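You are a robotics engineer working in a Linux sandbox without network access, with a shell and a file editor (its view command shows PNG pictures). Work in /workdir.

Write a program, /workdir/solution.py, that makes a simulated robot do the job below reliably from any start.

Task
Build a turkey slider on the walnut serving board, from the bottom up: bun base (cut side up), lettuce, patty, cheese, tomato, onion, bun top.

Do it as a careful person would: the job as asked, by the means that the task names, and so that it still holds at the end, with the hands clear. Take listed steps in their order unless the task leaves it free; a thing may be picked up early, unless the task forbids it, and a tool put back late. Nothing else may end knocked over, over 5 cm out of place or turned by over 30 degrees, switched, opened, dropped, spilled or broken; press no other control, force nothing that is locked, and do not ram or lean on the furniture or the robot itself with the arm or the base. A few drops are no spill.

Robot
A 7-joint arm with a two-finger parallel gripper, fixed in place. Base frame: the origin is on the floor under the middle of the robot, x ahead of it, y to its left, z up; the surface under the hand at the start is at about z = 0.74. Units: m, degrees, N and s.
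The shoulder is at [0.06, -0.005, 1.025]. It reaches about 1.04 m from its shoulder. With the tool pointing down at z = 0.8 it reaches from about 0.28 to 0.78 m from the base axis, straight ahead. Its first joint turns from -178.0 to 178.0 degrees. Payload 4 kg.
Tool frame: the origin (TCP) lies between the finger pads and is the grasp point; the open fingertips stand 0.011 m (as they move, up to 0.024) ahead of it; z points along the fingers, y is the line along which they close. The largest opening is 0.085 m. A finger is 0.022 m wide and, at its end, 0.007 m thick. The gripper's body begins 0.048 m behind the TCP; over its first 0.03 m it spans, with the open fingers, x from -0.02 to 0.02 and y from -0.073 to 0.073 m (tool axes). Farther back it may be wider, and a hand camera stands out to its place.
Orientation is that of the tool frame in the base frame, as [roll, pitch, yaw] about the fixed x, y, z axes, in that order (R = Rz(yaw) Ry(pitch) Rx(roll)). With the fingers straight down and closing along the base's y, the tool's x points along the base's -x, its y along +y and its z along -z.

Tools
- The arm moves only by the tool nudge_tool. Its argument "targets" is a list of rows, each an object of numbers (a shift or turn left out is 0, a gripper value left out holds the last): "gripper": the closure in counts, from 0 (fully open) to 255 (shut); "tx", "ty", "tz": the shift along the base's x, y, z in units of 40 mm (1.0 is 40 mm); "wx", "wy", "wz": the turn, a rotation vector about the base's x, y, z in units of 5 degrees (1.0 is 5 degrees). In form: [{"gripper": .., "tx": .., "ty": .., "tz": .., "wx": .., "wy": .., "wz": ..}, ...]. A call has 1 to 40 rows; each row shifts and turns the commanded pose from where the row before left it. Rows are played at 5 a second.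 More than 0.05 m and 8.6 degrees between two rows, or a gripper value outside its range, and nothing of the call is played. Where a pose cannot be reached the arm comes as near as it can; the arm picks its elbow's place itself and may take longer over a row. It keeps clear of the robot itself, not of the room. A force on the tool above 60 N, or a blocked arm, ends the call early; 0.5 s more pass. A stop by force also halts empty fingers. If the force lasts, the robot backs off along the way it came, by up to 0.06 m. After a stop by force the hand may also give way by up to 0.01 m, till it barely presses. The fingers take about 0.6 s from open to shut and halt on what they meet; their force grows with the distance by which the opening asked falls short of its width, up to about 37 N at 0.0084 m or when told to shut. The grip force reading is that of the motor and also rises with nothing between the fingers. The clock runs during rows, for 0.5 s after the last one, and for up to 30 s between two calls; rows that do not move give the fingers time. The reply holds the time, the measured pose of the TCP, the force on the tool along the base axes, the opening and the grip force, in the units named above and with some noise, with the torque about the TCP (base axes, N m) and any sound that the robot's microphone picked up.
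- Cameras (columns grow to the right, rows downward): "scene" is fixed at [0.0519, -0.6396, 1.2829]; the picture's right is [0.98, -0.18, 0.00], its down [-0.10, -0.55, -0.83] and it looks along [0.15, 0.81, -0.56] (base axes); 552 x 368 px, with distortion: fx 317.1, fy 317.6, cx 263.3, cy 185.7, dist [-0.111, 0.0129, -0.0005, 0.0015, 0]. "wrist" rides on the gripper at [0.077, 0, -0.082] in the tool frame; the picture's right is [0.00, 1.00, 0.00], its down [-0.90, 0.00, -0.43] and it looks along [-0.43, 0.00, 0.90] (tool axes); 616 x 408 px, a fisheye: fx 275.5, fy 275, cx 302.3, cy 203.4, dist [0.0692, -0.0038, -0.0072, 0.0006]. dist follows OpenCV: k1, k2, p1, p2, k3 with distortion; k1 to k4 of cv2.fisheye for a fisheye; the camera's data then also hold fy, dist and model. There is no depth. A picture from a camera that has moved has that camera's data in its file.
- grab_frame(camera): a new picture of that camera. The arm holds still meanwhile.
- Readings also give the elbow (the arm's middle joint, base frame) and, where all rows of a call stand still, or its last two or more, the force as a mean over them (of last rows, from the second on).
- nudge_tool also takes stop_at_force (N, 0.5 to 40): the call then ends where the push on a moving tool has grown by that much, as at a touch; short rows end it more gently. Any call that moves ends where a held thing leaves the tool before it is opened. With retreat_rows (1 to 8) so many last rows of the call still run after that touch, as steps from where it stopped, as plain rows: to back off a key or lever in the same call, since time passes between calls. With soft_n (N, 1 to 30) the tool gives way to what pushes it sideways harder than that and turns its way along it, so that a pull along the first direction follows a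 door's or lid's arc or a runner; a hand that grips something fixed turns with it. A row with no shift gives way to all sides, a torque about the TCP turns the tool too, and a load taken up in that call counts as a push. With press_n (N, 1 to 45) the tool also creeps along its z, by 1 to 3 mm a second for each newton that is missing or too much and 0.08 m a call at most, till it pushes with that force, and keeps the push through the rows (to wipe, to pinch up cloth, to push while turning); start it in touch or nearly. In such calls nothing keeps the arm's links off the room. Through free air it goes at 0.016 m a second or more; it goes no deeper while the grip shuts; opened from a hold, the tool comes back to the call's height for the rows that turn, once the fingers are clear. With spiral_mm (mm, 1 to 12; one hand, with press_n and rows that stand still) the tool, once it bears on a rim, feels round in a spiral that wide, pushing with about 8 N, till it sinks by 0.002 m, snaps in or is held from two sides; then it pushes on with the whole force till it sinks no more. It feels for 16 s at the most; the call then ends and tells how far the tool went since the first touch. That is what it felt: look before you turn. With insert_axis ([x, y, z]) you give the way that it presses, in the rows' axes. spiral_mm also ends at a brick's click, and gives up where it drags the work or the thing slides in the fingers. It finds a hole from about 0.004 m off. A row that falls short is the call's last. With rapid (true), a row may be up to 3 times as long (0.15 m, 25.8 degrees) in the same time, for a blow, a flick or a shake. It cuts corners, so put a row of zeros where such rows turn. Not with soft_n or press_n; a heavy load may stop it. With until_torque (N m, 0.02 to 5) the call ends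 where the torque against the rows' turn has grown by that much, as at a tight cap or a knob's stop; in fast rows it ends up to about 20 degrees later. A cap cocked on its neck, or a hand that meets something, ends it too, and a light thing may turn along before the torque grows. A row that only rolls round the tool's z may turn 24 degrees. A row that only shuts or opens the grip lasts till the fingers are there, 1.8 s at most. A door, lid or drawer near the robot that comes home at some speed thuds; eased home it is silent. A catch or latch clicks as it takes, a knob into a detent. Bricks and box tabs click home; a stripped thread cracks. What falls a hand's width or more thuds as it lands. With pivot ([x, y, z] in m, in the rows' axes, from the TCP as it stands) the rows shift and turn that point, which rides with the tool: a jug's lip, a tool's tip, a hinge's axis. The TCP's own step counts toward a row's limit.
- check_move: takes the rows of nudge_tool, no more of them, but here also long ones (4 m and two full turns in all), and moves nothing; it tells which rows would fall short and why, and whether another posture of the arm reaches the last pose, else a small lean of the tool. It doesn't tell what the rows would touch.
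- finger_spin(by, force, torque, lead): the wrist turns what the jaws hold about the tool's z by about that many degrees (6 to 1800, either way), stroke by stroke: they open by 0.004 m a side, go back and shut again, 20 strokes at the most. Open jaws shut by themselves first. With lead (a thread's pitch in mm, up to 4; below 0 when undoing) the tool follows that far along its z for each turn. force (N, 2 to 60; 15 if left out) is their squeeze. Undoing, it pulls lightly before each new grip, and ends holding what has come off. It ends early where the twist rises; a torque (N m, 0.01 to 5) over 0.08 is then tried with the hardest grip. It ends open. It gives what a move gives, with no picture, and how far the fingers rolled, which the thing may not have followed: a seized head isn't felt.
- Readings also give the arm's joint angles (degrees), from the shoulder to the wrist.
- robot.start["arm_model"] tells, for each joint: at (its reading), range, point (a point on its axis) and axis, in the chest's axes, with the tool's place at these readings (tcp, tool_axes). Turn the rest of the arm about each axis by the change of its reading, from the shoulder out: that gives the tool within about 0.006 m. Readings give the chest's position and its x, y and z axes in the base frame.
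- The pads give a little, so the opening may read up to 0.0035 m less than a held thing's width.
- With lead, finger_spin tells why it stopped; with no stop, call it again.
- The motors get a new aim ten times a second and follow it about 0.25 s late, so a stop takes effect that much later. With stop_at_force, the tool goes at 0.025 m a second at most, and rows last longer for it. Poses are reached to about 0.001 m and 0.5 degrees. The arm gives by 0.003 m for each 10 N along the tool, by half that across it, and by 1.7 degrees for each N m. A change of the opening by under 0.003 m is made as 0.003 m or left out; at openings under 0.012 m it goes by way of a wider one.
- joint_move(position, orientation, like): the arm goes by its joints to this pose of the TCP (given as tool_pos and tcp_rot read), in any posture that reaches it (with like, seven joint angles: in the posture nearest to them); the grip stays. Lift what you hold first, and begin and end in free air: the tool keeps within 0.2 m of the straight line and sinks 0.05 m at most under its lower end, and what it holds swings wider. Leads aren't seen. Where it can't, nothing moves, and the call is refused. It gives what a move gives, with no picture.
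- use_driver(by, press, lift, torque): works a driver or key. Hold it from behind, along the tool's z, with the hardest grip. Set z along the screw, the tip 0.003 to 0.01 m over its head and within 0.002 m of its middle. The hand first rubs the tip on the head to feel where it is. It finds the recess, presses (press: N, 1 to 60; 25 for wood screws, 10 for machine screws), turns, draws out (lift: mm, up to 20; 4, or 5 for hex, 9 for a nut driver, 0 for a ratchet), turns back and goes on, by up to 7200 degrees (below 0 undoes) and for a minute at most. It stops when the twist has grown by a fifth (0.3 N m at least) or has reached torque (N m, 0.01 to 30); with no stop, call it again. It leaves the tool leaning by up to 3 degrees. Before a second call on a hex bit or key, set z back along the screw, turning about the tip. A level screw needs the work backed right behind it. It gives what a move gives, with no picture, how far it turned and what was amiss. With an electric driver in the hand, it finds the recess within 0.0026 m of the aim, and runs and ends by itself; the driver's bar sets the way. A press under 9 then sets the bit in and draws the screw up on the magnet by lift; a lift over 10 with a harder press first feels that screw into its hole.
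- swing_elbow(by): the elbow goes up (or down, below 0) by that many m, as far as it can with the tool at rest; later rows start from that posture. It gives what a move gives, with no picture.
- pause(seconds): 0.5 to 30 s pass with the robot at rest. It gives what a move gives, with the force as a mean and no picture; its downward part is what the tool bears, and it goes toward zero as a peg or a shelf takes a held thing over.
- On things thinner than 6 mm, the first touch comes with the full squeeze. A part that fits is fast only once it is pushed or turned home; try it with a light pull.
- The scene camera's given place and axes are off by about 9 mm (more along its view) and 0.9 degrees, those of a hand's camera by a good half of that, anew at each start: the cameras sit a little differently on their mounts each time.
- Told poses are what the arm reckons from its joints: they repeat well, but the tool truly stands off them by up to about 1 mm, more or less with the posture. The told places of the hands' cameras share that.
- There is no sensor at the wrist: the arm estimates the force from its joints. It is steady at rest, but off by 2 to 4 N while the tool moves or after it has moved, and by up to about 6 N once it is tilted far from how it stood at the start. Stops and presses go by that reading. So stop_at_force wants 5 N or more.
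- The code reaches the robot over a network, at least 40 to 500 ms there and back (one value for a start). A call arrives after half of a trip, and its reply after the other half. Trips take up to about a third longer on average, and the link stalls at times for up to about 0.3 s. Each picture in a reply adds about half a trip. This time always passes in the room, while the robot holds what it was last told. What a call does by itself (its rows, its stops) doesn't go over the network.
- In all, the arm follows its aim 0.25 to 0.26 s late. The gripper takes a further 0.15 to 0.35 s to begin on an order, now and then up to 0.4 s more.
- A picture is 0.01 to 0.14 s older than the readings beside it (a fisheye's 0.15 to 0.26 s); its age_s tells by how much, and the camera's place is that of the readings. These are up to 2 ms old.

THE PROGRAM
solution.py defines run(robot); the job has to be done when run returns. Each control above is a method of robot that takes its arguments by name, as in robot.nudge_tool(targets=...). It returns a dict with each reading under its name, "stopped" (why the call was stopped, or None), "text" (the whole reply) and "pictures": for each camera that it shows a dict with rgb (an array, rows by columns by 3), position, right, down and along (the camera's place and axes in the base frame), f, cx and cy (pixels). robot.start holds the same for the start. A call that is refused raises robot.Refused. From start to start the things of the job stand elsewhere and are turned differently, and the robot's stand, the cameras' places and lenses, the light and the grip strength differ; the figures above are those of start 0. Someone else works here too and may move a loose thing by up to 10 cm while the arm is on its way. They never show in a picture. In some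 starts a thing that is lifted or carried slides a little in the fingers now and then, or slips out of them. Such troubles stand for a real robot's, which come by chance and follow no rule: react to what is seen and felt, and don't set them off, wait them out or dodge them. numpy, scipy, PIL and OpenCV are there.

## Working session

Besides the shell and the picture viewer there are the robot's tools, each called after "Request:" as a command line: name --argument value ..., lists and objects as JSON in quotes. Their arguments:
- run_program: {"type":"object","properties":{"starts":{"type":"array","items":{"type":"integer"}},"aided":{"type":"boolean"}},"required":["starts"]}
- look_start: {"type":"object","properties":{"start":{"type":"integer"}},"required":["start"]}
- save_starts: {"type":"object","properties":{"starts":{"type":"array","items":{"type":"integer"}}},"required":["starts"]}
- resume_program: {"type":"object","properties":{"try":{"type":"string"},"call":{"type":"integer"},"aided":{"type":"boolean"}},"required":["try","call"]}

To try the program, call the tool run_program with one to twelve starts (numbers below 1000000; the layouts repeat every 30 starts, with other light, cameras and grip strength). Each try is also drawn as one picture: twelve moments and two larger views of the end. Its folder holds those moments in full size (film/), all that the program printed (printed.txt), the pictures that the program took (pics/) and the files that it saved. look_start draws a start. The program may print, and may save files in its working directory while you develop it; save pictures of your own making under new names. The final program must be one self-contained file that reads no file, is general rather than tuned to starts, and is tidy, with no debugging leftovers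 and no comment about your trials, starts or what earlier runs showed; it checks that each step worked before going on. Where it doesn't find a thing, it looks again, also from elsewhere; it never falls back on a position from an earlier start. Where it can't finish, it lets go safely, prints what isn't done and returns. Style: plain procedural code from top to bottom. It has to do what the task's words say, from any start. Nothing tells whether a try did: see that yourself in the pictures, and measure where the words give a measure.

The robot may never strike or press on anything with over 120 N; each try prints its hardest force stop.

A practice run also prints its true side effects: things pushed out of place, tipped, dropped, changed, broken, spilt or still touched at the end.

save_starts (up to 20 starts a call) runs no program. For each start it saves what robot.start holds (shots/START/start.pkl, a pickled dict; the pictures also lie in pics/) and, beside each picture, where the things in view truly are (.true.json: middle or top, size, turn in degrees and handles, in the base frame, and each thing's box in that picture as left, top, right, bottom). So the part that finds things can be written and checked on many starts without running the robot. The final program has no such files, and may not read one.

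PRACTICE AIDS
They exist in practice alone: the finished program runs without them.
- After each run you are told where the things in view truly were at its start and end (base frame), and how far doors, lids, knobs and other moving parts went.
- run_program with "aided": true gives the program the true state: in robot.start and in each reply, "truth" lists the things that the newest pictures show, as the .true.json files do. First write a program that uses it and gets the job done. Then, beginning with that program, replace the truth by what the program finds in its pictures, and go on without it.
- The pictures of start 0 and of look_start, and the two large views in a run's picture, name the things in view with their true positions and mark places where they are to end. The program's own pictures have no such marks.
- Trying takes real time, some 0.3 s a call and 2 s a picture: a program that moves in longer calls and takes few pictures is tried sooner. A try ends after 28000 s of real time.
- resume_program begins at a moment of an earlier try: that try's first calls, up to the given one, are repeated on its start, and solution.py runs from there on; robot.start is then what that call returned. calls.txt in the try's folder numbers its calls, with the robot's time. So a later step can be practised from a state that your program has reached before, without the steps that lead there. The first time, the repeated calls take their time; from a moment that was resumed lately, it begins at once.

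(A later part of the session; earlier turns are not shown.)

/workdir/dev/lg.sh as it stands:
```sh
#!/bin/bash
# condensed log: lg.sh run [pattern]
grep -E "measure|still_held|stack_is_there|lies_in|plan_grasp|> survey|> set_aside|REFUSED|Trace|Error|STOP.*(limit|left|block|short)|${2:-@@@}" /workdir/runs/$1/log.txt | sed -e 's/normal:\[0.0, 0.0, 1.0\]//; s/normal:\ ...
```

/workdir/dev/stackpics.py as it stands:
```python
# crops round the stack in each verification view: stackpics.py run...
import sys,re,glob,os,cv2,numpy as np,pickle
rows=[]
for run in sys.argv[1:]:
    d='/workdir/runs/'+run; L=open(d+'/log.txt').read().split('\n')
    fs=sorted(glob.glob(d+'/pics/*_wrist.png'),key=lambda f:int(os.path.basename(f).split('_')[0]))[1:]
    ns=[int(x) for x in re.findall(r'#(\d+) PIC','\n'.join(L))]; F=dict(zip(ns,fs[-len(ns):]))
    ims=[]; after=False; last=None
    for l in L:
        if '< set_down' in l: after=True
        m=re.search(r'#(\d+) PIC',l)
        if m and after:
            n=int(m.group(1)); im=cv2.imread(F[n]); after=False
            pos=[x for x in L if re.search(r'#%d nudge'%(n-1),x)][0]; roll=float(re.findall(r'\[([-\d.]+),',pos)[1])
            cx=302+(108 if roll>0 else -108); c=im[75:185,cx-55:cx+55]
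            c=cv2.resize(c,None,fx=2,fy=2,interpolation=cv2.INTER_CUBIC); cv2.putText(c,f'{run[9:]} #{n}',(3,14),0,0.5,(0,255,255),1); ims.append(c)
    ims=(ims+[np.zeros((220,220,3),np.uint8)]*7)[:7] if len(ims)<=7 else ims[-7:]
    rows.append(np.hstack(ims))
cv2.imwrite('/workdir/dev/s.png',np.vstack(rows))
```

Request:
run_program --starts '[54,55,56,57,58,59,34,35,36,37,46,53]' --aided true

```text
start 54: the program ran to its end; ended at 419 s after 185 calls; force stops 0; side effects: none; picture: runs/019_start54/film.png
truly, at the start (base frame, m): bun base middle [0.566, 0.424, 0.758]; lettuce leaf middle [0.465, 0.35, 0.75], its own corners [[0.436, 0.375, 0.751], [0.444, 0.32, 0.751], [0.494, 0.326, 0.751], [0.488, 0.381, 0.751]], 100% lying open; fried turkey patty middle [0.594, -0.172, 0.756]; cheese slice middle [0.531, -0.288, 0.75], its own corners [[0.496, -0.274, 0.75], [0.518, -0.323, 0.75], [0.567, -0.302, 0.75], [0.545, -0.252, 0.75]], 100% lying open; tomato slice middle [0.591, 0.323, 0.753]; red onion slice middle [0.755, -0.359, 0.744]; bun top middle [0.682, -0.018, 0.752]; walnut serving board middle [0.516, 0.048, 0.748], turned 60.0 degrees; prep board middle [0.566, -0.226, 0.744], turned -74.0 degrees
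truly, at the end (base frame, m): bun base middle [0.515, 0.05, 0.765]; lettuce leaf middle [0.514, 0.05, 0.774], its own corners [[0.48, 0.069, 0.774], [0.499, 0.017, 0.776], [0.546, 0.033, 0.776], [0.529, 0.085, 0.776]], 100% lying open; fried turkey patty middle [0.515, 0.051, 0.781]; cheese slice middle [0.514, 0.057, 0.79], its own corners [[0.488, 0.034, 0.79], [0.541, 0.032, 0.79], [0.54, 0.083, 0.787], [0.487, 0.08, 0.784]], 97% lying open; tomato slice middle [0.515, 0.049, 0.8]; bun top middle [0.517, 0.046, 0.824]; walnut serving board middle [0.516, 0.048, 0.748], turned 60.0 degrees; prep board middle [0.566, -0.226, 0.744], turned -74.0 degrees; recipe card middle [0.889, 0.017, 0.873], turned -88.0 degrees; prep board middle [0.523, 0.316, 0.744], turned -73.0 degrees
The slider is built.

start 55: the program ran to its end; ended at 402 s after 185 calls; force stops 0; side effects: none; picture: runs/019_start55/film.png
truly, at the start (base frame, m): bun base middle [0.47, 0.023, 0.749]; lettuce leaf middle [0.535, 0.364, 0.75], its own corners [[0.512, 0.395, 0.751], [0.507, 0.339, 0.751], [0.556, 0.333, 0.751], [0.564, 0.389, 0.751]], 100% lying open; fried turkey patty middle [0.511, -0.146, 0.756]; cheese slice middle [0.526, -0.274, 0.75], its own corners [[0.494, -0.254, 0.75], [0.506, -0.306, 0.75], [0.559, -0.294, 0.75], [0.547, -0.241, 0.75]], 100% lying open; tomato slice middle [0.666, 0.422, 0.753]; red onion slice middle [0.603, -0.125, 0.753]; bun top middle [0.741, -0.184, 0.752]; walnut serving board middle [0.676, 0.058, 0.748], turned -77.0 degrees; prep board middle [0.583, 0.316, 0.744], turned -87.0 degrees; recipe card middle [0.881, 0.113, 0.873], turned -91.0 degrees
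truly, at the end (base frame, m): bun base middle [0.677, 0.058, 0.765]; lettuce leaf middle [0.677, 0.057, 0.774], its own corners [[0.649, 0.083, 0.775], [0.655, 0.028, 0.777], [0.705, 0.033, 0.775], [0.7, 0.088, 0.777]], 100% lying open; fried turkey patty middle [0.677, 0.058, 0.781]; cheese slice middle [0.676, 0.059, 0.791], its own corners [[0.646, 0.08, 0.794], [0.653, 0.03, 0.79], [0.706, 0.037, 0.795], [0.7, 0.087, 0.793]], 100% lying open; tomato slice middle [0.677, 0.059, 0.799]; bun top middle [0.679, 0.058, 0.823]; walnut serving board middle [0.676, 0.058, 0.748], turned -77.0 degrees; prep board middle [0.582, 0.317, 0.744], turned -86.0 degrees; recipe card middle [0.881, 0.113, 0.873], turned -91.0 degrees; prep board middle [0.572, -0.22, 0.744], turned -85.0 degrees
The slider is built.

start 56: the program ran to its end; ended at 375 s after 185 calls; force stops 0; side effects: none; picture: runs/019_start56/film.png
truly, at the start (base frame, m): bun base middle [0.681, -0.051, 0.749]; lettuce leaf middle [0.599, 0.318, 0.75], its own corners [[0.581, 0.352, 0.751], [0.567, 0.298, 0.751], [0.615, 0.285, 0.751], [0.631, 0.339, 0.751]], 100% lying open; fried turkey patty middle [0.501, -0.158, 0.756]; cheese slice middle [0.522, -0.296, 0.75], its own corners [[0.488, -0.28, 0.75], [0.506, -0.33, 0.75], [0.557, -0.312, 0.75], [0.538, -0.261, 0.75]], 100% lying open; tomato slice middle [0.726, 0.134, 0.752]; red onion slice middle [0.692, 0.029, 0.744]; bun top middle [0.615, -0.292, 0.761]; walnut serving board middle [0.545, 0.025, 0.748], turned 89.0 degrees; prep board middle [0.561, -0.236, 0.744], turned -78.0 degrees; recipe card middle [0.893, 0.031, 0.873], turned -85.0 degrees
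truly, at the end (base frame, m): bun base middle [0.545, 0.026, 0.765]; lettuce leaf middle [0.545, 0.022, 0.774], its own corners [[0.571, 0.051, 0.775], [0.516, 0.044, 0.776], [0.521, -0.004, 0.779], [0.575, 0.0, 0.779]], 100% lying open; fried turkey patty middle [0.546, 0.025, 0.781]; cheese slice middle [0.544, 0.025, 0.791], its own corners [[0.52, -0.003, 0.794], [0.573, 0.002, 0.795], [0.57, 0.052, 0.793], [0.515, 0.048, 0.791]], 100% lying open; tomato slice middle [0.545, 0.025, 0.799]; bun top middle [0.544, 0.026, 0.823]; walnut serving board middle [0.545, 0.025, 0.748], turned 89.0 degrees; prep board middle [0.64, 0.265, 0.744], turned -95.0 degrees; recipe card middle [0.893, 0.031, 0.873], turned -85.0 degrees; prep board middle [0.561, -0.24, 0.744], turned -78.0 degrees
The slider is built.

start 57: the program ran to its end; ended at 491 s after 228 calls; force stops 0; side effects: none; picture: runs/019_start57/film.png
truly, at the start (base frame, m): bun base middle [0.59, 0.195, 0.758]; lettuce leaf middle [0.527, 0.321, 0.75], its own corners [[0.497, 0.345, 0.751], [0.506, 0.29, 0.751], [0.555, 0.297, 0.751], [0.549, 0.353, 0.751]], 100% lying open; fried turkey patty middle [0.705, 0.051, 0.747]; cheese slice middle [0.498, -0.36, 0.75], its own corners [[0.461, -0.354, 0.75], [0.493, -0.397, 0.75], [0.536, -0.365, 0.75], [0.504, -0.321, 0.75]], 100% lying open; tomato slice middle [0.667, 0.27, 0.753]; red onion slice middle [0.653, -0.059, 0.744]; bun top middle [0.655, -0.295, 0.757]; walnut serving board middle [0.466, -0.028, 0.748], turned -158.0 degrees; prep board middle [0.518, -0.292, 0.744], turned -61.0 degrees
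truly, at the end (base frame, m): bun base middle [0.385, -0.078, 0.765]; lettuce leaf middle [0.385, -0.077, 0.774], its own corners [[0.373, -0.041, 0.776], [0.352, -0.092, 0.776], [0.397, -0.112, 0.774], [0.42, -0.062, 0.777]], 100% lying open; fried turkey patty middle [0.386, -0.078, 0.781]; cheese slice middle [0.385, -0.076, 0.791], its own corners [[0.363, -0.047, 0.792], [0.354, -0.097, 0.788], [0.407, -0.106, 0.792], [0.416, -0.056, 0.795]], 100% lying open; tomato slice middle [0.386, -0.076, 0.8]; bun top middle [0.387, -0.081, 0.824]; walnut serving board middle [0.387, -0.079, 0.748], turned -158.0 degrees; prep board middle [0.518, -0.292, 0.744], turned -61.0 degrees
The slider is built.

start 58: the program ran to its end; ended at 395 s after 185 calls; force stops 0; side effects: none; picture: runs/019_start58/film.png
truly, at the start (base frame, m): bun base middle [0.638, 0.315, 0.758]; lettuce leaf middle [0.497, 0.38, 0.75], its own corners [[0.471, 0.409, 0.751], [0.473, 0.353, 0.751], [0.523, 0.353, 0.751], [0.523, 0.409, 0.751]], 100% lying open; fried turkey patty middle [0.655, 0.055, 0.747]; cheese slice middle [0.537, -0.28, 0.75], its own corners [[0.51, -0.253, 0.75], [0.511, -0.307, 0.75], [0.565, -0.306, 0.75], [0.564, -0.252, 0.75]], 100% lying open; tomato slice middle [0.555, 0.448, 0.753]; red onion slice middle [0.677, -0.216, 0.753]; bun top middle [0.705, -0.12, 0.757]; walnut serving board middle [0.493, 0.037, 0.748], turned 57.0 degrees; prep board middle [0.593, -0.236, 0.744], turned -97.0 degrees
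truly, at the end (base frame, m): bun base middle [0.493, 0.039, 0.765]; lettuce leaf middle [0.493, 0.039, 0.774], its own corners [[0.464, 0.064, 0.776], [0.472, 0.009, 0.776], [0.522, 0.015, 0.775], [0.515, 0.07, 0.777]], 100% lying open; fried turkey patty middle [0.492, 0.039, 0.781]; cheese slice middle [0.49, 0.048, 0.789], its own corners [[0.461, 0.07, 0.784], [0.467, 0.02, 0.789], [0.52, 0.025, 0.789], [0.514, 0.076, 0.785]], 100% lying open; tomato slice middle [0.493, 0.042, 0.798]; bun top middle [0.494, 0.034, 0.822]; walnut serving board middle [0.493, 0.037, 0.748], turned 57.0 degrees; prep board middle [0.549, 0.343, 0.744], turned -79.0 degrees
The slider is built.

start 59: the program ran to its end; ended at 397 s after 185 calls; force stops 0; side effects: none; picture: runs/019_start59/film.png
truly, at the start (base frame, m): bun base middle [0.612, 0.303, 0.755]; lettuce leaf middle [0.538, 0.482, 0.75], its own corners [[0.518, 0.515, 0.751], [0.508, 0.46, 0.751], [0.557, 0.451, 0.751], [0.568, 0.505, 0.751]], 100% lying open; fried turkey patty middle [0.738, 0.09, 0.747]; cheese slice middle [0.484, -0.158, 0.75], its own corners [[0.448, -0.144, 0.75], [0.47, -0.193, 0.75], [0.52, -0.172, 0.75], [0.498, -0.122, 0.75]], 100% lying open; tomato slice middle [0.625, 0.127, 0.745]; red onion slice middle [0.423, 0.004, 0.751]; bun top middle [0.609, -0.068, 0.761]; walnut serving board middle [0.46, 0.181, 0.748], turned -91.0 degrees; prep board middle [0.519, -0.096, 0.744], turned -75.0 degrees
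truly, at the end (base frame, m): bun base middle [0.46, 0.181, 0.765]; lettuce leaf middle [0.462, 0.181, 0.774], its own corners [[0.47, 0.218, 0.777], [0.427, 0.185, 0.78], [0.454, 0.145, 0.776], [0.499, 0.177, 0.778]], 100% lying open; fried turkey patty middle [0.462, 0.179, 0.781]; cheese slice middle [0.46, 0.183, 0.79], its own corners [[0.424, 0.196, 0.791], [0.447, 0.148, 0.789], [0.496, 0.171, 0.791], [0.474, 0.219, 0.791]], 100% lying open; tomato slice middle [0.46, 0.183, 0.797]; bun top middle [0.46, 0.181, 0.822]; walnut serving board middle [0.46, 0.181, 0.748], turned -91.0 degrees; prep board middle [0.582, 0.432, 0.744], turned -91.0 degrees; prep board middle [0.519, -0.096, 0.744], turned -74.0 degrees
The slider is built.

start 34: the program ran to its end; ended at 366 s after 185 calls; force stops 0; side effects: none; picture: runs/019_start34/film.png
truly, at the start (base frame, m): bun base middle [0.374, 0.338, 0.749]; lettuce leaf middle [0.589, 0.563, 0.75], its own corners [[0.565, 0.593, 0.751], [0.562, 0.538, 0.751], [0.612, 0.534, 0.751], [0.617, 0.59, 0.751]], 100% lying open; fried turkey patty middle [0.725, 0.06, 0.747]; cheese slice middle [0.453, -0.04, 0.75], its own corners [[0.425, -0.013, 0.75], [0.427, -0.067, 0.75], [0.481, -0.066, 0.75], [0.48, -0.012, 0.75]], 100% lying open; tomato slice middle [0.604, 0.459, 0.753]; red onion slice middle [0.699, 0.178, 0.744]; bun top middle [0.585, -0.129, 0.759]; walnut serving board middle [0.515, 0.231, 0.748], turned 179.0 degrees
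truly, at the end (base frame, m): bun base middle [0.514, 0.232, 0.765]; lettuce leaf middle [0.518, 0.223, 0.774], its own corners [[0.539, 0.255, 0.773], [0.486, 0.24, 0.776], [0.497, 0.192, 0.774], [0.551, 0.205, 0.776]], 100% lying open; fried turkey patty middle [0.516, 0.226, 0.781]; cheese slice middle [0.513, 0.234, 0.791], its own corners [[0.477, 0.244, 0.791], [0.5, 0.199, 0.795], [0.548, 0.223, 0.795], [0.526, 0.269, 0.791]], 100% lying open; tomato slice middle [0.513, 0.233, 0.798]; bun top middle [0.513, 0.233, 0.823]; walnut serving board middle [0.515, 0.231, 0.748], turned 179.0 degrees; prep board middle [0.64, 0.519, 0.744], turned -83.0 degrees; prep board middle [0.508, 0.004, 0.744], turned -97.0 degrees
The slider is built.

start 35: the program ran to its end; ended at 375 s after 185 calls; force stops 0; side effects: none; picture: runs/019_start35/film.png
truly, at the start (base frame, m): bun base middle [0.44, 0.209, 0.757]; lettuce leaf middle [0.503, 0.284, 0.75], its own corners [[0.484, 0.317, 0.751], [0.473, 0.263, 0.751], [0.522, 0.251, 0.751], [0.535, 0.305, 0.751]], 100% lying open; fried turkey patty middle [0.517, -0.303, 0.756]; cheese slice middle [0.418, -0.301, 0.75], its own corners [[0.389, -0.277, 0.75], [0.394, -0.33, 0.75], [0.448, -0.326, 0.75], [0.443, -0.271, 0.75]], 100% lying open; tomato slice middle [0.7, 0.067, 0.745]; red onion slice middle [0.588, -0.139, 0.749]; bun top middle [0.689, -0.122, 0.752]; walnut serving board middle [0.52, 0.006, 0.748], turned 19.0 degrees; prep board middle [0.47, -0.254, 0.744], turned -93.0 degrees
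truly, at the end (base frame, m): bun base middle [0.52, 0.005, 0.765]; lettuce leaf middle [0.52, 0.0, 0.775], its own corners [[0.545, 0.028, 0.778], [0.491, 0.02, 0.779], [0.496, -0.027, 0.778], [0.551, -0.022, 0.779]], 100% lying open; fried turkey patty middle [0.52, 0.0, 0.781]; cheese slice middle [0.519, 0.006, 0.791], its own corners [[0.492, -0.019, 0.796], [0.546, -0.018, 0.795], [0.545, 0.033, 0.791], [0.491, 0.032, 0.787]], 100% lying open; tomato slice middle [0.52, 0.007, 0.799]; bun top middle [0.52, 0.007, 0.823]; walnut serving board middle [0.52, 0.006, 0.748], turned 19.0 degrees; prep board middle [0.547, 0.23, 0.744], turned -93.0 degrees; prep board middle [0.47, -0.254, 0.744], turned -93.0 degrees
The slider is built.

start 36: the program ran to its end; ended at 375 s after 185 calls; force stops 0; side effects: none; picture: runs/019_start36/film.png
truly, at the start (base frame, m): bun base middle [0.45, 0.222, 0.755]; lettuce leaf middle [0.51, 0.325, 0.75], its own corners [[0.487, 0.356, 0.751], [0.482, 0.3, 0.751], [0.531, 0.295, 0.751], [0.538, 0.35, 0.751]], 100% lying open; fried turkey patty middle [0.565, -0.362, 0.756]; cheese slice middle [0.484, -0.308, 0.75], its own corners [[0.456, -0.282, 0.75], [0.459, -0.336, 0.75], [0.513, -0.334, 0.75], [0.511, -0.279, 0.75]], 100% lying open; tomato slice middle [0.61, 0.198, 0.753]; red onion slice middle [0.709, -0.011, 0.744]; bun top middle [0.585, -0.243, 0.761]; walnut serving board middle [0.518, -0.022, 0.748], turned -118.0 degrees; prep board middle [0.558, 0.278, 0.744], turned -86.0 degrees
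truly, at the end (base frame, m): bun base middle [0.519, -0.022, 0.765]; lettuce leaf middle [0.517, -0.021, 0.774], its own corners [[0.492, 0.007, 0.775], [0.492, -0.048, 0.777], [0.542, -0.048, 0.775], [0.543, 0.007, 0.776]], 100% lying open; fried turkey patty middle [0.519, -0.021, 0.781]; cheese slice middle [0.518, -0.018, 0.792], its own corners [[0.493, 0.009, 0.794], [0.49, -0.04, 0.788], [0.542, -0.046, 0.795], [0.547, 0.005, 0.791]], 98% lying open; tomato slice middle [0.518, -0.02, 0.8]; bun top middle [0.519, -0.019, 0.824]; walnut serving board middle [0.518, -0.022, 0.748], turned -118.0 degrees; prep board middle [0.558, 0.278, 0.744], turned -86.0 degrees; prep board middle [0.538, -0.265, 0.744], turned -96.0 degrees
The slider is built.

start 37: the program ran to its end; ended at 452 s after 185 calls; force stops 0; side effects: none; picture: runs/019_start37/film.png
truly, at the start (base frame, m): bun base middle [0.37, 0.325, 0.749]; lettuce leaf middle [0.591, 0.471, 0.75], its own corners [[0.575, 0.506, 0.751], [0.558, 0.453, 0.751], [0.606, 0.437, 0.751], [0.624, 0.49, 0.751]], 100% lying open; fried turkey patty middle [0.718, 0.167, 0.747]; cheese slice middle [0.535, -0.169, 0.75], its own corners [[0.507, -0.143, 0.75], [0.509, -0.196, 0.75], [0.563, -0.195, 0.75], [0.561, -0.14, 0.75]], 100% lying open; tomato slice middle [0.652, 0.298, 0.753]; red onion slice middle [0.655, -0.122, 0.753]; bun top middle [0.507, -0.023, 0.761]; walnut serving board middle [0.47, 0.132, 0.748], turned 56.0 degrees; prep board middle [0.589, -0.124, 0.744], turned -96.0 degrees
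truly, at the end (base frame, m): bun base middle [0.47, 0.133, 0.765]; lettuce leaf middle [0.468, 0.141, 0.774], its own corners [[0.488, 0.173, 0.777], [0.435, 0.157, 0.777], [0.45, 0.11, 0.777], [0.502, 0.125, 0.775]], 100% lying open; fried turkey patty middle [0.469, 0.14, 0.781]; cheese slice middle [0.469, 0.131, 0.789], its own corners [[0.435, 0.146, 0.789], [0.454, 0.1, 0.781], [0.503, 0.115, 0.785], [0.485, 0.166, 0.789]], 100% lying open; tomato slice middle [0.468, 0.134, 0.798]; bun top middle [0.469, 0.135, 0.823]; walnut serving board middle [0.47, 0.132, 0.748], turned 56.0 degrees; prep board middle [0.629, 0.413, 0.744], turned -98.0 degrees
The slider is built.

start 46: the program ran to its end; ended at 404 s after 185 calls; force stops 0; side effects: none; picture: runs/019_start46/film.png
truly, at the start (base frame, m): bun base middle [0.466, 0.428, 0.749]; lettuce leaf middle [0.615, 0.559, 0.75], its own corners [[0.599, 0.594, 0.751], [0.583, 0.54, 0.751], [0.63, 0.525, 0.751], [0.648, 0.577, 0.751]], 100% lying open; fried turkey patty middle [0.462, 0.303, 0.747]; cheese slice middle [0.521, -0.055, 0.75], its own corners [[0.493, -0.029, 0.75], [0.495, -0.083, 0.75], [0.549, -0.082, 0.75], [0.548, -0.027, 0.75]], 100% lying open; tomato slice middle [0.643, 0.411, 0.753]; red onion slice middle [0.488, 0.022, 0.753]; bun top middle [0.779, 0.029, 0.752]; walnut serving board middle [0.613, 0.236, 0.748], turned 101.0 degrees; prep board middle [0.576, -0.011, 0.744], turned -97.0 degrees
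truly, at the end (base frame, m): bun base middle [0.614, 0.236, 0.765]; lettuce leaf middle [0.618, 0.22, 0.774], its own corners [[0.646, 0.246, 0.774], [0.591, 0.245, 0.774], [0.591, 0.195, 0.774], [0.647, 0.196, 0.777]], 100% lying open; fried turkey patty middle [0.614, 0.234, 0.781]; cheese slice middle [0.612, 0.237, 0.791], its own corners [[0.578, 0.25, 0.793], [0.597, 0.203, 0.792], [0.647, 0.224, 0.793], [0.628, 0.271, 0.795]], 100% lying open; tomato slice middle [0.615, 0.236, 0.799]; bun top middle [0.614, 0.235, 0.823]; walnut serving board middle [0.613, 0.236, 0.748], turned 101.0 degrees; prep board middle [0.577, -0.008, 0.744], turned -97.0 degrees; recipe card middle [0.885, 0.302, 0.873], turned -89.0 degrees; prep board middle [0.652, 0.502, 0.744], turned -98.0 degrees
The slider is built.

start 53: the program ran to its end; ended at 392 s after 185 calls; force stops 0; side effects: none; picture: runs/019_start53/film.png
truly, at the start (base frame, m): bun base middle [0.599, 0.213, 0.758]; lettuce leaf middle [0.514, 0.332, 0.75], its own corners [[0.487, 0.359, 0.751], [0.489, 0.304, 0.751], [0.539, 0.305, 0.751], [0.539, 0.361, 0.751]], 100% lying open; fried turkey patty middle [0.694, -0.054, 0.747]; cheese slice middle [0.536, -0.275, 0.75], its own corners [[0.511, -0.246, 0.75], [0.508, -0.3, 0.75], [0.562, -0.304, 0.75], [0.566, -0.25, 0.75]], 100% lying open; tomato slice middle [0.567, 0.489, 0.745]; red onion slice middle [0.614, -0.175, 0.753]; bun top middle [0.66, -0.323, 0.761]; walnut serving board middle [0.557, 0.035, 0.748], turned -106.0 degrees; prep board middle [0.596, -0.237, 0.744], turned -102.0 degrees
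truly, at the end (base frame, m): bun base middle [0.556, 0.036, 0.765]; lettuce leaf middle [0.556, 0.038, 0.774], its own corners [[0.529, 0.065, 0.776], [0.532, 0.01, 0.776], [0.582, 0.012, 0.775], [0.581, 0.067, 0.777]], 100% lying open; fried turkey patty middle [0.556, 0.038, 0.781]; cheese slice middle [0.556, 0.036, 0.79], its own corners [[0.526, 0.058, 0.788], [0.532, 0.008, 0.792], [0.586, 0.013, 0.789], [0.58, 0.066, 0.789]], 100% lying open; tomato slice middle [0.556, 0.04, 0.799]; bun top middle [0.556, 0.043, 0.823]; walnut serving board middle [0.557, 0.035, 0.748], turned -106.0 degrees; prep board middle [0.568, 0.292, 0.744], turned -78.0 degrees; recipe card middle [0.864, -0.065, 0.873], turned -85.0 degrees; prep board middle [0.596, -0.237, 0.744], turned -102.0 degrees
The slider is built.
```

```bash
cd /workdir; timeout 60 python3 dev/sheetstat.py 019 | cut -c1-8,22-120; echo; dev/lg.sh 019_start57 "note_board walnut|find_board walnut" | grep -vE "still_held True|plan_grasp" | cut -c1-130 | head -30; for s in 019_start46 019_start34 019_start37 017_start39; do echo == $s; dev/lg.sh $s | grep -E "(measure|still_held).*(lettuce|patty)" | cut -c1-170; done
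```

```text
cheese  19/34  p0  w4.7 F 3.4 held 0.43 off [0 0 1] -> d 1.4 ridge 12 open 0.91 share 
cheese  19/35  p0  w4.1 F 6.1 held 0.39 off [-1  0  3] -> d 1.0 ridge 12 open 0.91 share 
cheese  19/36  p0  w4.4 F 4.1 held 0.36 off [0 0 3] -> d 2.8 ridge 14 open 0.84 share 
cheese  19/37  p0  w3.1 F12.7 held 0.56 off [-2  0  7] -> d 1.4 ridge  8 open 0.99 share 
cheese  19/46  p0  w4.6 F 5.7 held 0.41 off [-2  1  2] -> d 1.4 ridge 12 open 0.9 share 
cheese  19/53  p0  w5.2 F 7.2 held 0.47 off [0 1 4] -> d 1.4 ridge  8 open 0.98 share 
cheese  19/54  p0  w4.3 F 4.2 held 0.46 off [0 0 4] -> d 7.1 ridge 14 open 0.88 share 
cheese  19/55  p0  w4.4 F 6.0 held 0.41 off [-1  0  3] -> d 0.0 ridge 12 open 0.89 share 
cheese  19/56  p0  w3.9 F15.2 held 0.43 off [-1  1  3] -> d 0.0 ridge 12 open 0.89 share 
cheese  19/57  p0  w3.6 F 0.0 held 1.0 off [-1  0 38] LOST
cheese  19/57  p0  w4.4 F 4.0 held 0.41 off [0 1 2] -> d 1.0 ridge 14 open 0.9 share 
cheese  19/58  p0  w4.1 F 2.6 held 0.58 off [-2  0  6] -> d 5.0 ridge 15 open 0.92 share 
cheese  19/59  p0  w4.9 F 3.7 held 0.4 off [0 1 3] -> d 1.0 ridge 11 open 0.95 share 
lettuce 19/34  p15 w2.7 F 4.9 held 0.55 off [ 1 -1  2] -> d 2.0 ridge 19 open 0.86 share 
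lettuce 19/35  p0  w2.8 F 7.4 held 0.47 off [-1  0  2] -> d 1.4 ridge 15 open 0.84 share 
lettuce 19/36  p0  w2.9 F 6.4 held 0.62 off [0 1 6] -> d 1.4 ridge 10 open 1.0 share 
lettuce 19/37  p3  w2.8 F10.3 held 0.48 off [0 1 3] -> d 1.0 ridge 17 open 0.79 share 
lettuce 19/46  p18 w2.7 F 7.0 held 0.53 off [ 0 -1  2] -> d 6.3 ridge 21 open 0.82 share 
lettuce 19/53  p0  w2.9 F 5.6 held 0.68 off [2 0 6] -> d 1.0 ridge 12 open 0.96 share 
lettuce 19/54  p0  w2.7 F16.7 held 0.64 off [-2  0  3] -> d 1.0 ridge 15 open 0.96 share 
lettuce 19/55  p0  w2.4 F19.5 held 0.66 off [-1  0  7] -> d 1.0 ridge 10 open 1.0 share 
lettuce 19/56  p0  w2.9 F14.3 held 0.43 off [0 1 0] -> d 0.0 ridge 15 open 0.84 share 
lettuce 19/57  p0  w2.8 F 4.8 held 0.69 off [1 0 6] -> d 1.4 ridge 14 open 0.94 share 
lettuce 19/58  p0  w3.0 F 4.2 held 0.7 off [-1  0  6] -> d 1.0 ridge 12 open 0.98 share 
lettuce 19/59  p0  w3.2 F 3.3 held 0.47 off [ 1 -1  1] -> d 1.4 ridge 14 open 0.88 share 

> survey
find_board walnut board {[0.4684,-0.0235,0.756] yaw:22.28} 
note_board walnut board False 
find_board walnut board {[0.4648,-0.0275,0.756] yaw:22.1} 
note_board walnut board False 
measure bun base True {[0.589,0.1954,0.7575] } TRUE [0.59,0.195,0.758] top 0.766 
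lies_in_place bun base False 
measure bun base True {[0.5891,0.1956,0.7575] } TRUE [0.59,0.195,0.758] top 0.766 
find_board walnut board {[0.4651,-0.0278,0.756] yaw:21.97} 
note_board walnut board False 
stack_is_there True 
measure bun base True {[0.4675,-0.0259,0.7578] normal:[0.4276,0.1704,0.8878]} TRUE [0.468,-0.026,0.758] top 0.778 
lies_in_place bun base False 
measure bun base True {[0.4675,-0.026,0.7578] normal:[0.4232,0.1738,0.8892]} TRUE [0.468,-0.026,0.758] top 0.778 
lies_in_place bun base False 
measure bun base True {[0.4678,-0.0258,0.758] normal:[0.4249,0.1697,0.8892]} TRUE [0.468,-0.026,0.758] top 0.778 
lies_in_place bun base False 
measure bun base True {[0.4678,-0.0258,0.7581] normal:[0.4249,0.169,0.8893]} TRUE [0.468,-0.026,0.758] top 0.778 
find_board walnut board {[0.3852,-0.0768,0.756] yaw:21.23} 
note_board walnut board True 
find_board walnut board {[0.3851,-0.0772,0.756] yaw:21.77} 
note_board walnut board False 
stack_is_there True 
measure bun base True {[0.3852,-0.0772,0.7645] } TRUE [0.386,-0.078,0.765] top 0.773 
lies_in_place bun base True 
measure lettuce True {[0.5257,0.3212,0.7498]  yaw:90} TRUE [0.527,0.321,0.75] top 0.751 1.0
lies_in_place lettuce False 
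measure lettuce True {[0.526,0.3212,0.7498]  yaw:6.34} TRUE [0.527,0.321,0.75] top 0.751 1.0
stack_is_there True 
measure lettuce True {[0.3848,-0.0767,0.7737]  yaw:90} TRUE [0.385,-0.077,0.776] top 0.787 0.94
== 019_start46
measure lettuce True {[0.6153,0.5588,0.7498]  yaw:74.48} TRUE [0.615,0.559,0.75] top 0.751 1.0
measure lettuce True {[0.6153,0.5589,0.7498]  yaw:73.3} TRUE [0.615,0.559,0.75] top 0.751 1.0
still_held True {name:lettuce pitch:18 normal:[0.309,0.0,-0.9511] [-0.001,0.0,0.0274] slipped:False} TRUE [0.616,0.559,0.788] top 0.803 0.55 TRUEOFF [0.0007,0.0008,0.001]
still_held True {name:lettuce pitch:18 normal:[0.309,0.0,-0.9511] [-0.001,0.0,0.0274] slipped:False} TRUE [0.546,0.207,0.821] top 0.836 0.53 TRUEOFF [0.0004,-0.0008,0.001
measure lettuce True {[0.6161,0.23,0.7737]  yaw:33.41} TRUE [0.616,0.229,0.78] top 0.794 0.82
measure patty True {[0.4616,0.3024,0.7475] } TRUE [0.462,0.303,0.747] top 0.755 
measure patty True {[0.4617,0.3026,0.7475] } TRUE [0.462,0.303,0.747] top 0.755 
still_held True {name:patty pitch:0  [0.0,0.0,0.0147] slipped:False} TRUE [0.462,0.302,0.788] top 0.796  TRUEOFF [0.0003,0.0001,-0.0012]
still_held True {name:patty pitch:0  [0.0,0.0,0.0147] slipped:False} TRUE [0.559,0.211,0.817] top 0.825  TRUEOFF [-0.0003,0.0002,-0.0006]
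measure patty True {[0.6145,0.2343,0.782] } TRUE [0.614,0.234,0.782] top 0.79 
== 019_start34
measure lettuce True {[0.5895,0.5636,0.7498]  yaw:90} TRUE [0.589,0.563,0.75] top 0.751 1.0
measure lettuce True {[0.59,0.5635,0.7498]  yaw:90} TRUE [0.589,0.563,0.75] top 0.751 1.0
still_held True {name:lettuce pitch:15 normal:[0.2588,0.0,-0.9659] [-0.0006,-0.0,0.0266] slipped:False} TRUE [0.59,0.564,0.788] top 0.803 0.53 TRUEOFF [0.0002,-0.0002,0.0
still_held True {name:lettuce pitch:15 normal:[0.2588,0.0,-0.9659] [-0.0006,-0.0,0.0266] slipped:False} TRUE [0.452,0.199,0.815] top 0.83 0.55 TRUEOFF [0.0007,-0.0009,0.0
measure lettuce True {[0.514,0.2298,0.7737]  yaw:46.55} TRUE [0.514,0.229,0.78] top 0.792 0.86
measure patty True {[0.7256,0.0591,0.7475] } TRUE [0.725,0.06,0.747] top 0.755 
measure patty True {[0.7257,0.0596,0.7475] } TRUE [0.725,0.06,0.747] top 0.755 
still_held True {name:patty pitch:0  [0.0,0.0,0.0147] slipped:False} TRUE [0.724,0.06,0.788] top 0.796  TRUEOFF [-0.0012,-0.0002,-0.0014]
still_held True {name:patty pitch:0  [0.0,0.0,0.0147] slipped:False} TRUE [0.46,0.203,0.818] top 0.826  TRUEOFF [-0.001,-0.0001,-0.001]
measure patty True {[0.5161,0.2274,0.782] } TRUE [0.516,0.226,0.782] top 0.79 
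== 019_start37
measure lettuce True {[0.5911,0.4718,0.7498]  yaw:71.57} TRUE [0.591,0.471,0.75] top 0.751 1.0
measure lettuce True {[0.5907,0.4717,0.7498]  yaw:73.61} TRUE [0.591,0.471,0.75] top 0.751 1.0
still_held True {name:lettuce pitch:3 normal:[0.0523,0.0,-0.9986] [-0.0,0.0,0.0249] slipped:False} TRUE [0.591,0.47,0.787] top 0.806 0.5 TRUEOFF [-0.0013,0.0007,0.0024]
still_held True {name:lettuce pitch:3 normal:[0.0523,0.0,-0.9986] [-0.0,0.0,0.0249] slipped:False} TRUE [0.413,0.113,0.819] top 0.837 0.48 TRUEOFF [-0.0004,0.0009,0.0027]
measure lettuce True {[0.4695,0.1344,0.7737]  yaw:3.576} TRUE [0.47,0.134,0.778] top 0.79 0.79
measure patty True {[0.7175,0.1671,0.7475] } TRUE [0.718,0.167,0.747] top 0.755 
measure patty True {[0.7175,0.1673,0.7475] } TRUE [0.718,0.167,0.747] top 0.755 
still_held True {name:patty pitch:0  [0.0,0.0,0.0147] slipped:False} TRUE [0.717,0.167,0.787] top 0.795  TRUEOFF [-0.0,0.0002,-0.0003]
still_held True {name:patty pitch:0  [0.0,0.0,0.0147] slipped:False} TRUE [0.413,0.114,0.817] top 0.825  TRUEOFF [-0.0001,-0.0001,-0.0007]
measure patty True {[0.4682,0.1403,0.782] } TRUE [0.468,0.14,0.782] top 0.79 
== 017_start39
measure lettuce True {[0.5533,0.3589,0.7498]  yaw:19.18} TRUE [0.553,0.358,0.75] top 0.751 1.0
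measure lettuce True {[0.5533,0.3592,0.7498]  yaw:18.44} TRUE [0.553,0.358,0.75] top 0.751 1.0
still_held True {name:lettuce pitch:0  [0.0,0.0,0.0245]} TRUE [0.553,0.355,0.78] top 0.797 0.55 TRUEOFF [-0.0016,0.0042,0.0097]
still_held True {name:lettuce pitch:0  [0.0,0.0,0.0245]} TRUE [0.463,0.055,0.805] top 0.823 0.55 TRUEOFF [-0.0014,0.004,0.0102]
measure lettuce True {[0.5225,0.0613,0.7737]  yaw:26.57} TRUE [0.523,0.061,0.775] top 0.784 1.0
measure patty True {[0.6162,-0.315,0.7475] } TRUE [0.616,-0.315,0.747] top 0.755 
measure patty True {[0.6165,-0.3148,0.7475] } TRUE [0.616,-0.315,0.747] top 0.755 
still_held True {name:patty pitch:0  [0.0,0.0,0.0147]} TRUE [0.615,-0.314,0.787] top 0.797  TRUEOFF [-0.0011,0.0007,0.0007]
still_held True {name:patty pitch:0  [0.0,0.0,0.0147]} TRUE [0.462,0.06,0.816] top 0.825  TRUEOFF [-0.0011,-0.0,-0.0001]
measure patty True {[0.5223,0.0704,0.782] } TRUE [0.522,0.069,0.782] top 0.789 
```

```bash
cd /workdir; timeout 100 python3 dev/stackpics.py 019_start46 019_start34 019_start37 019_start58 017_start39
```

```text
(no output)
```

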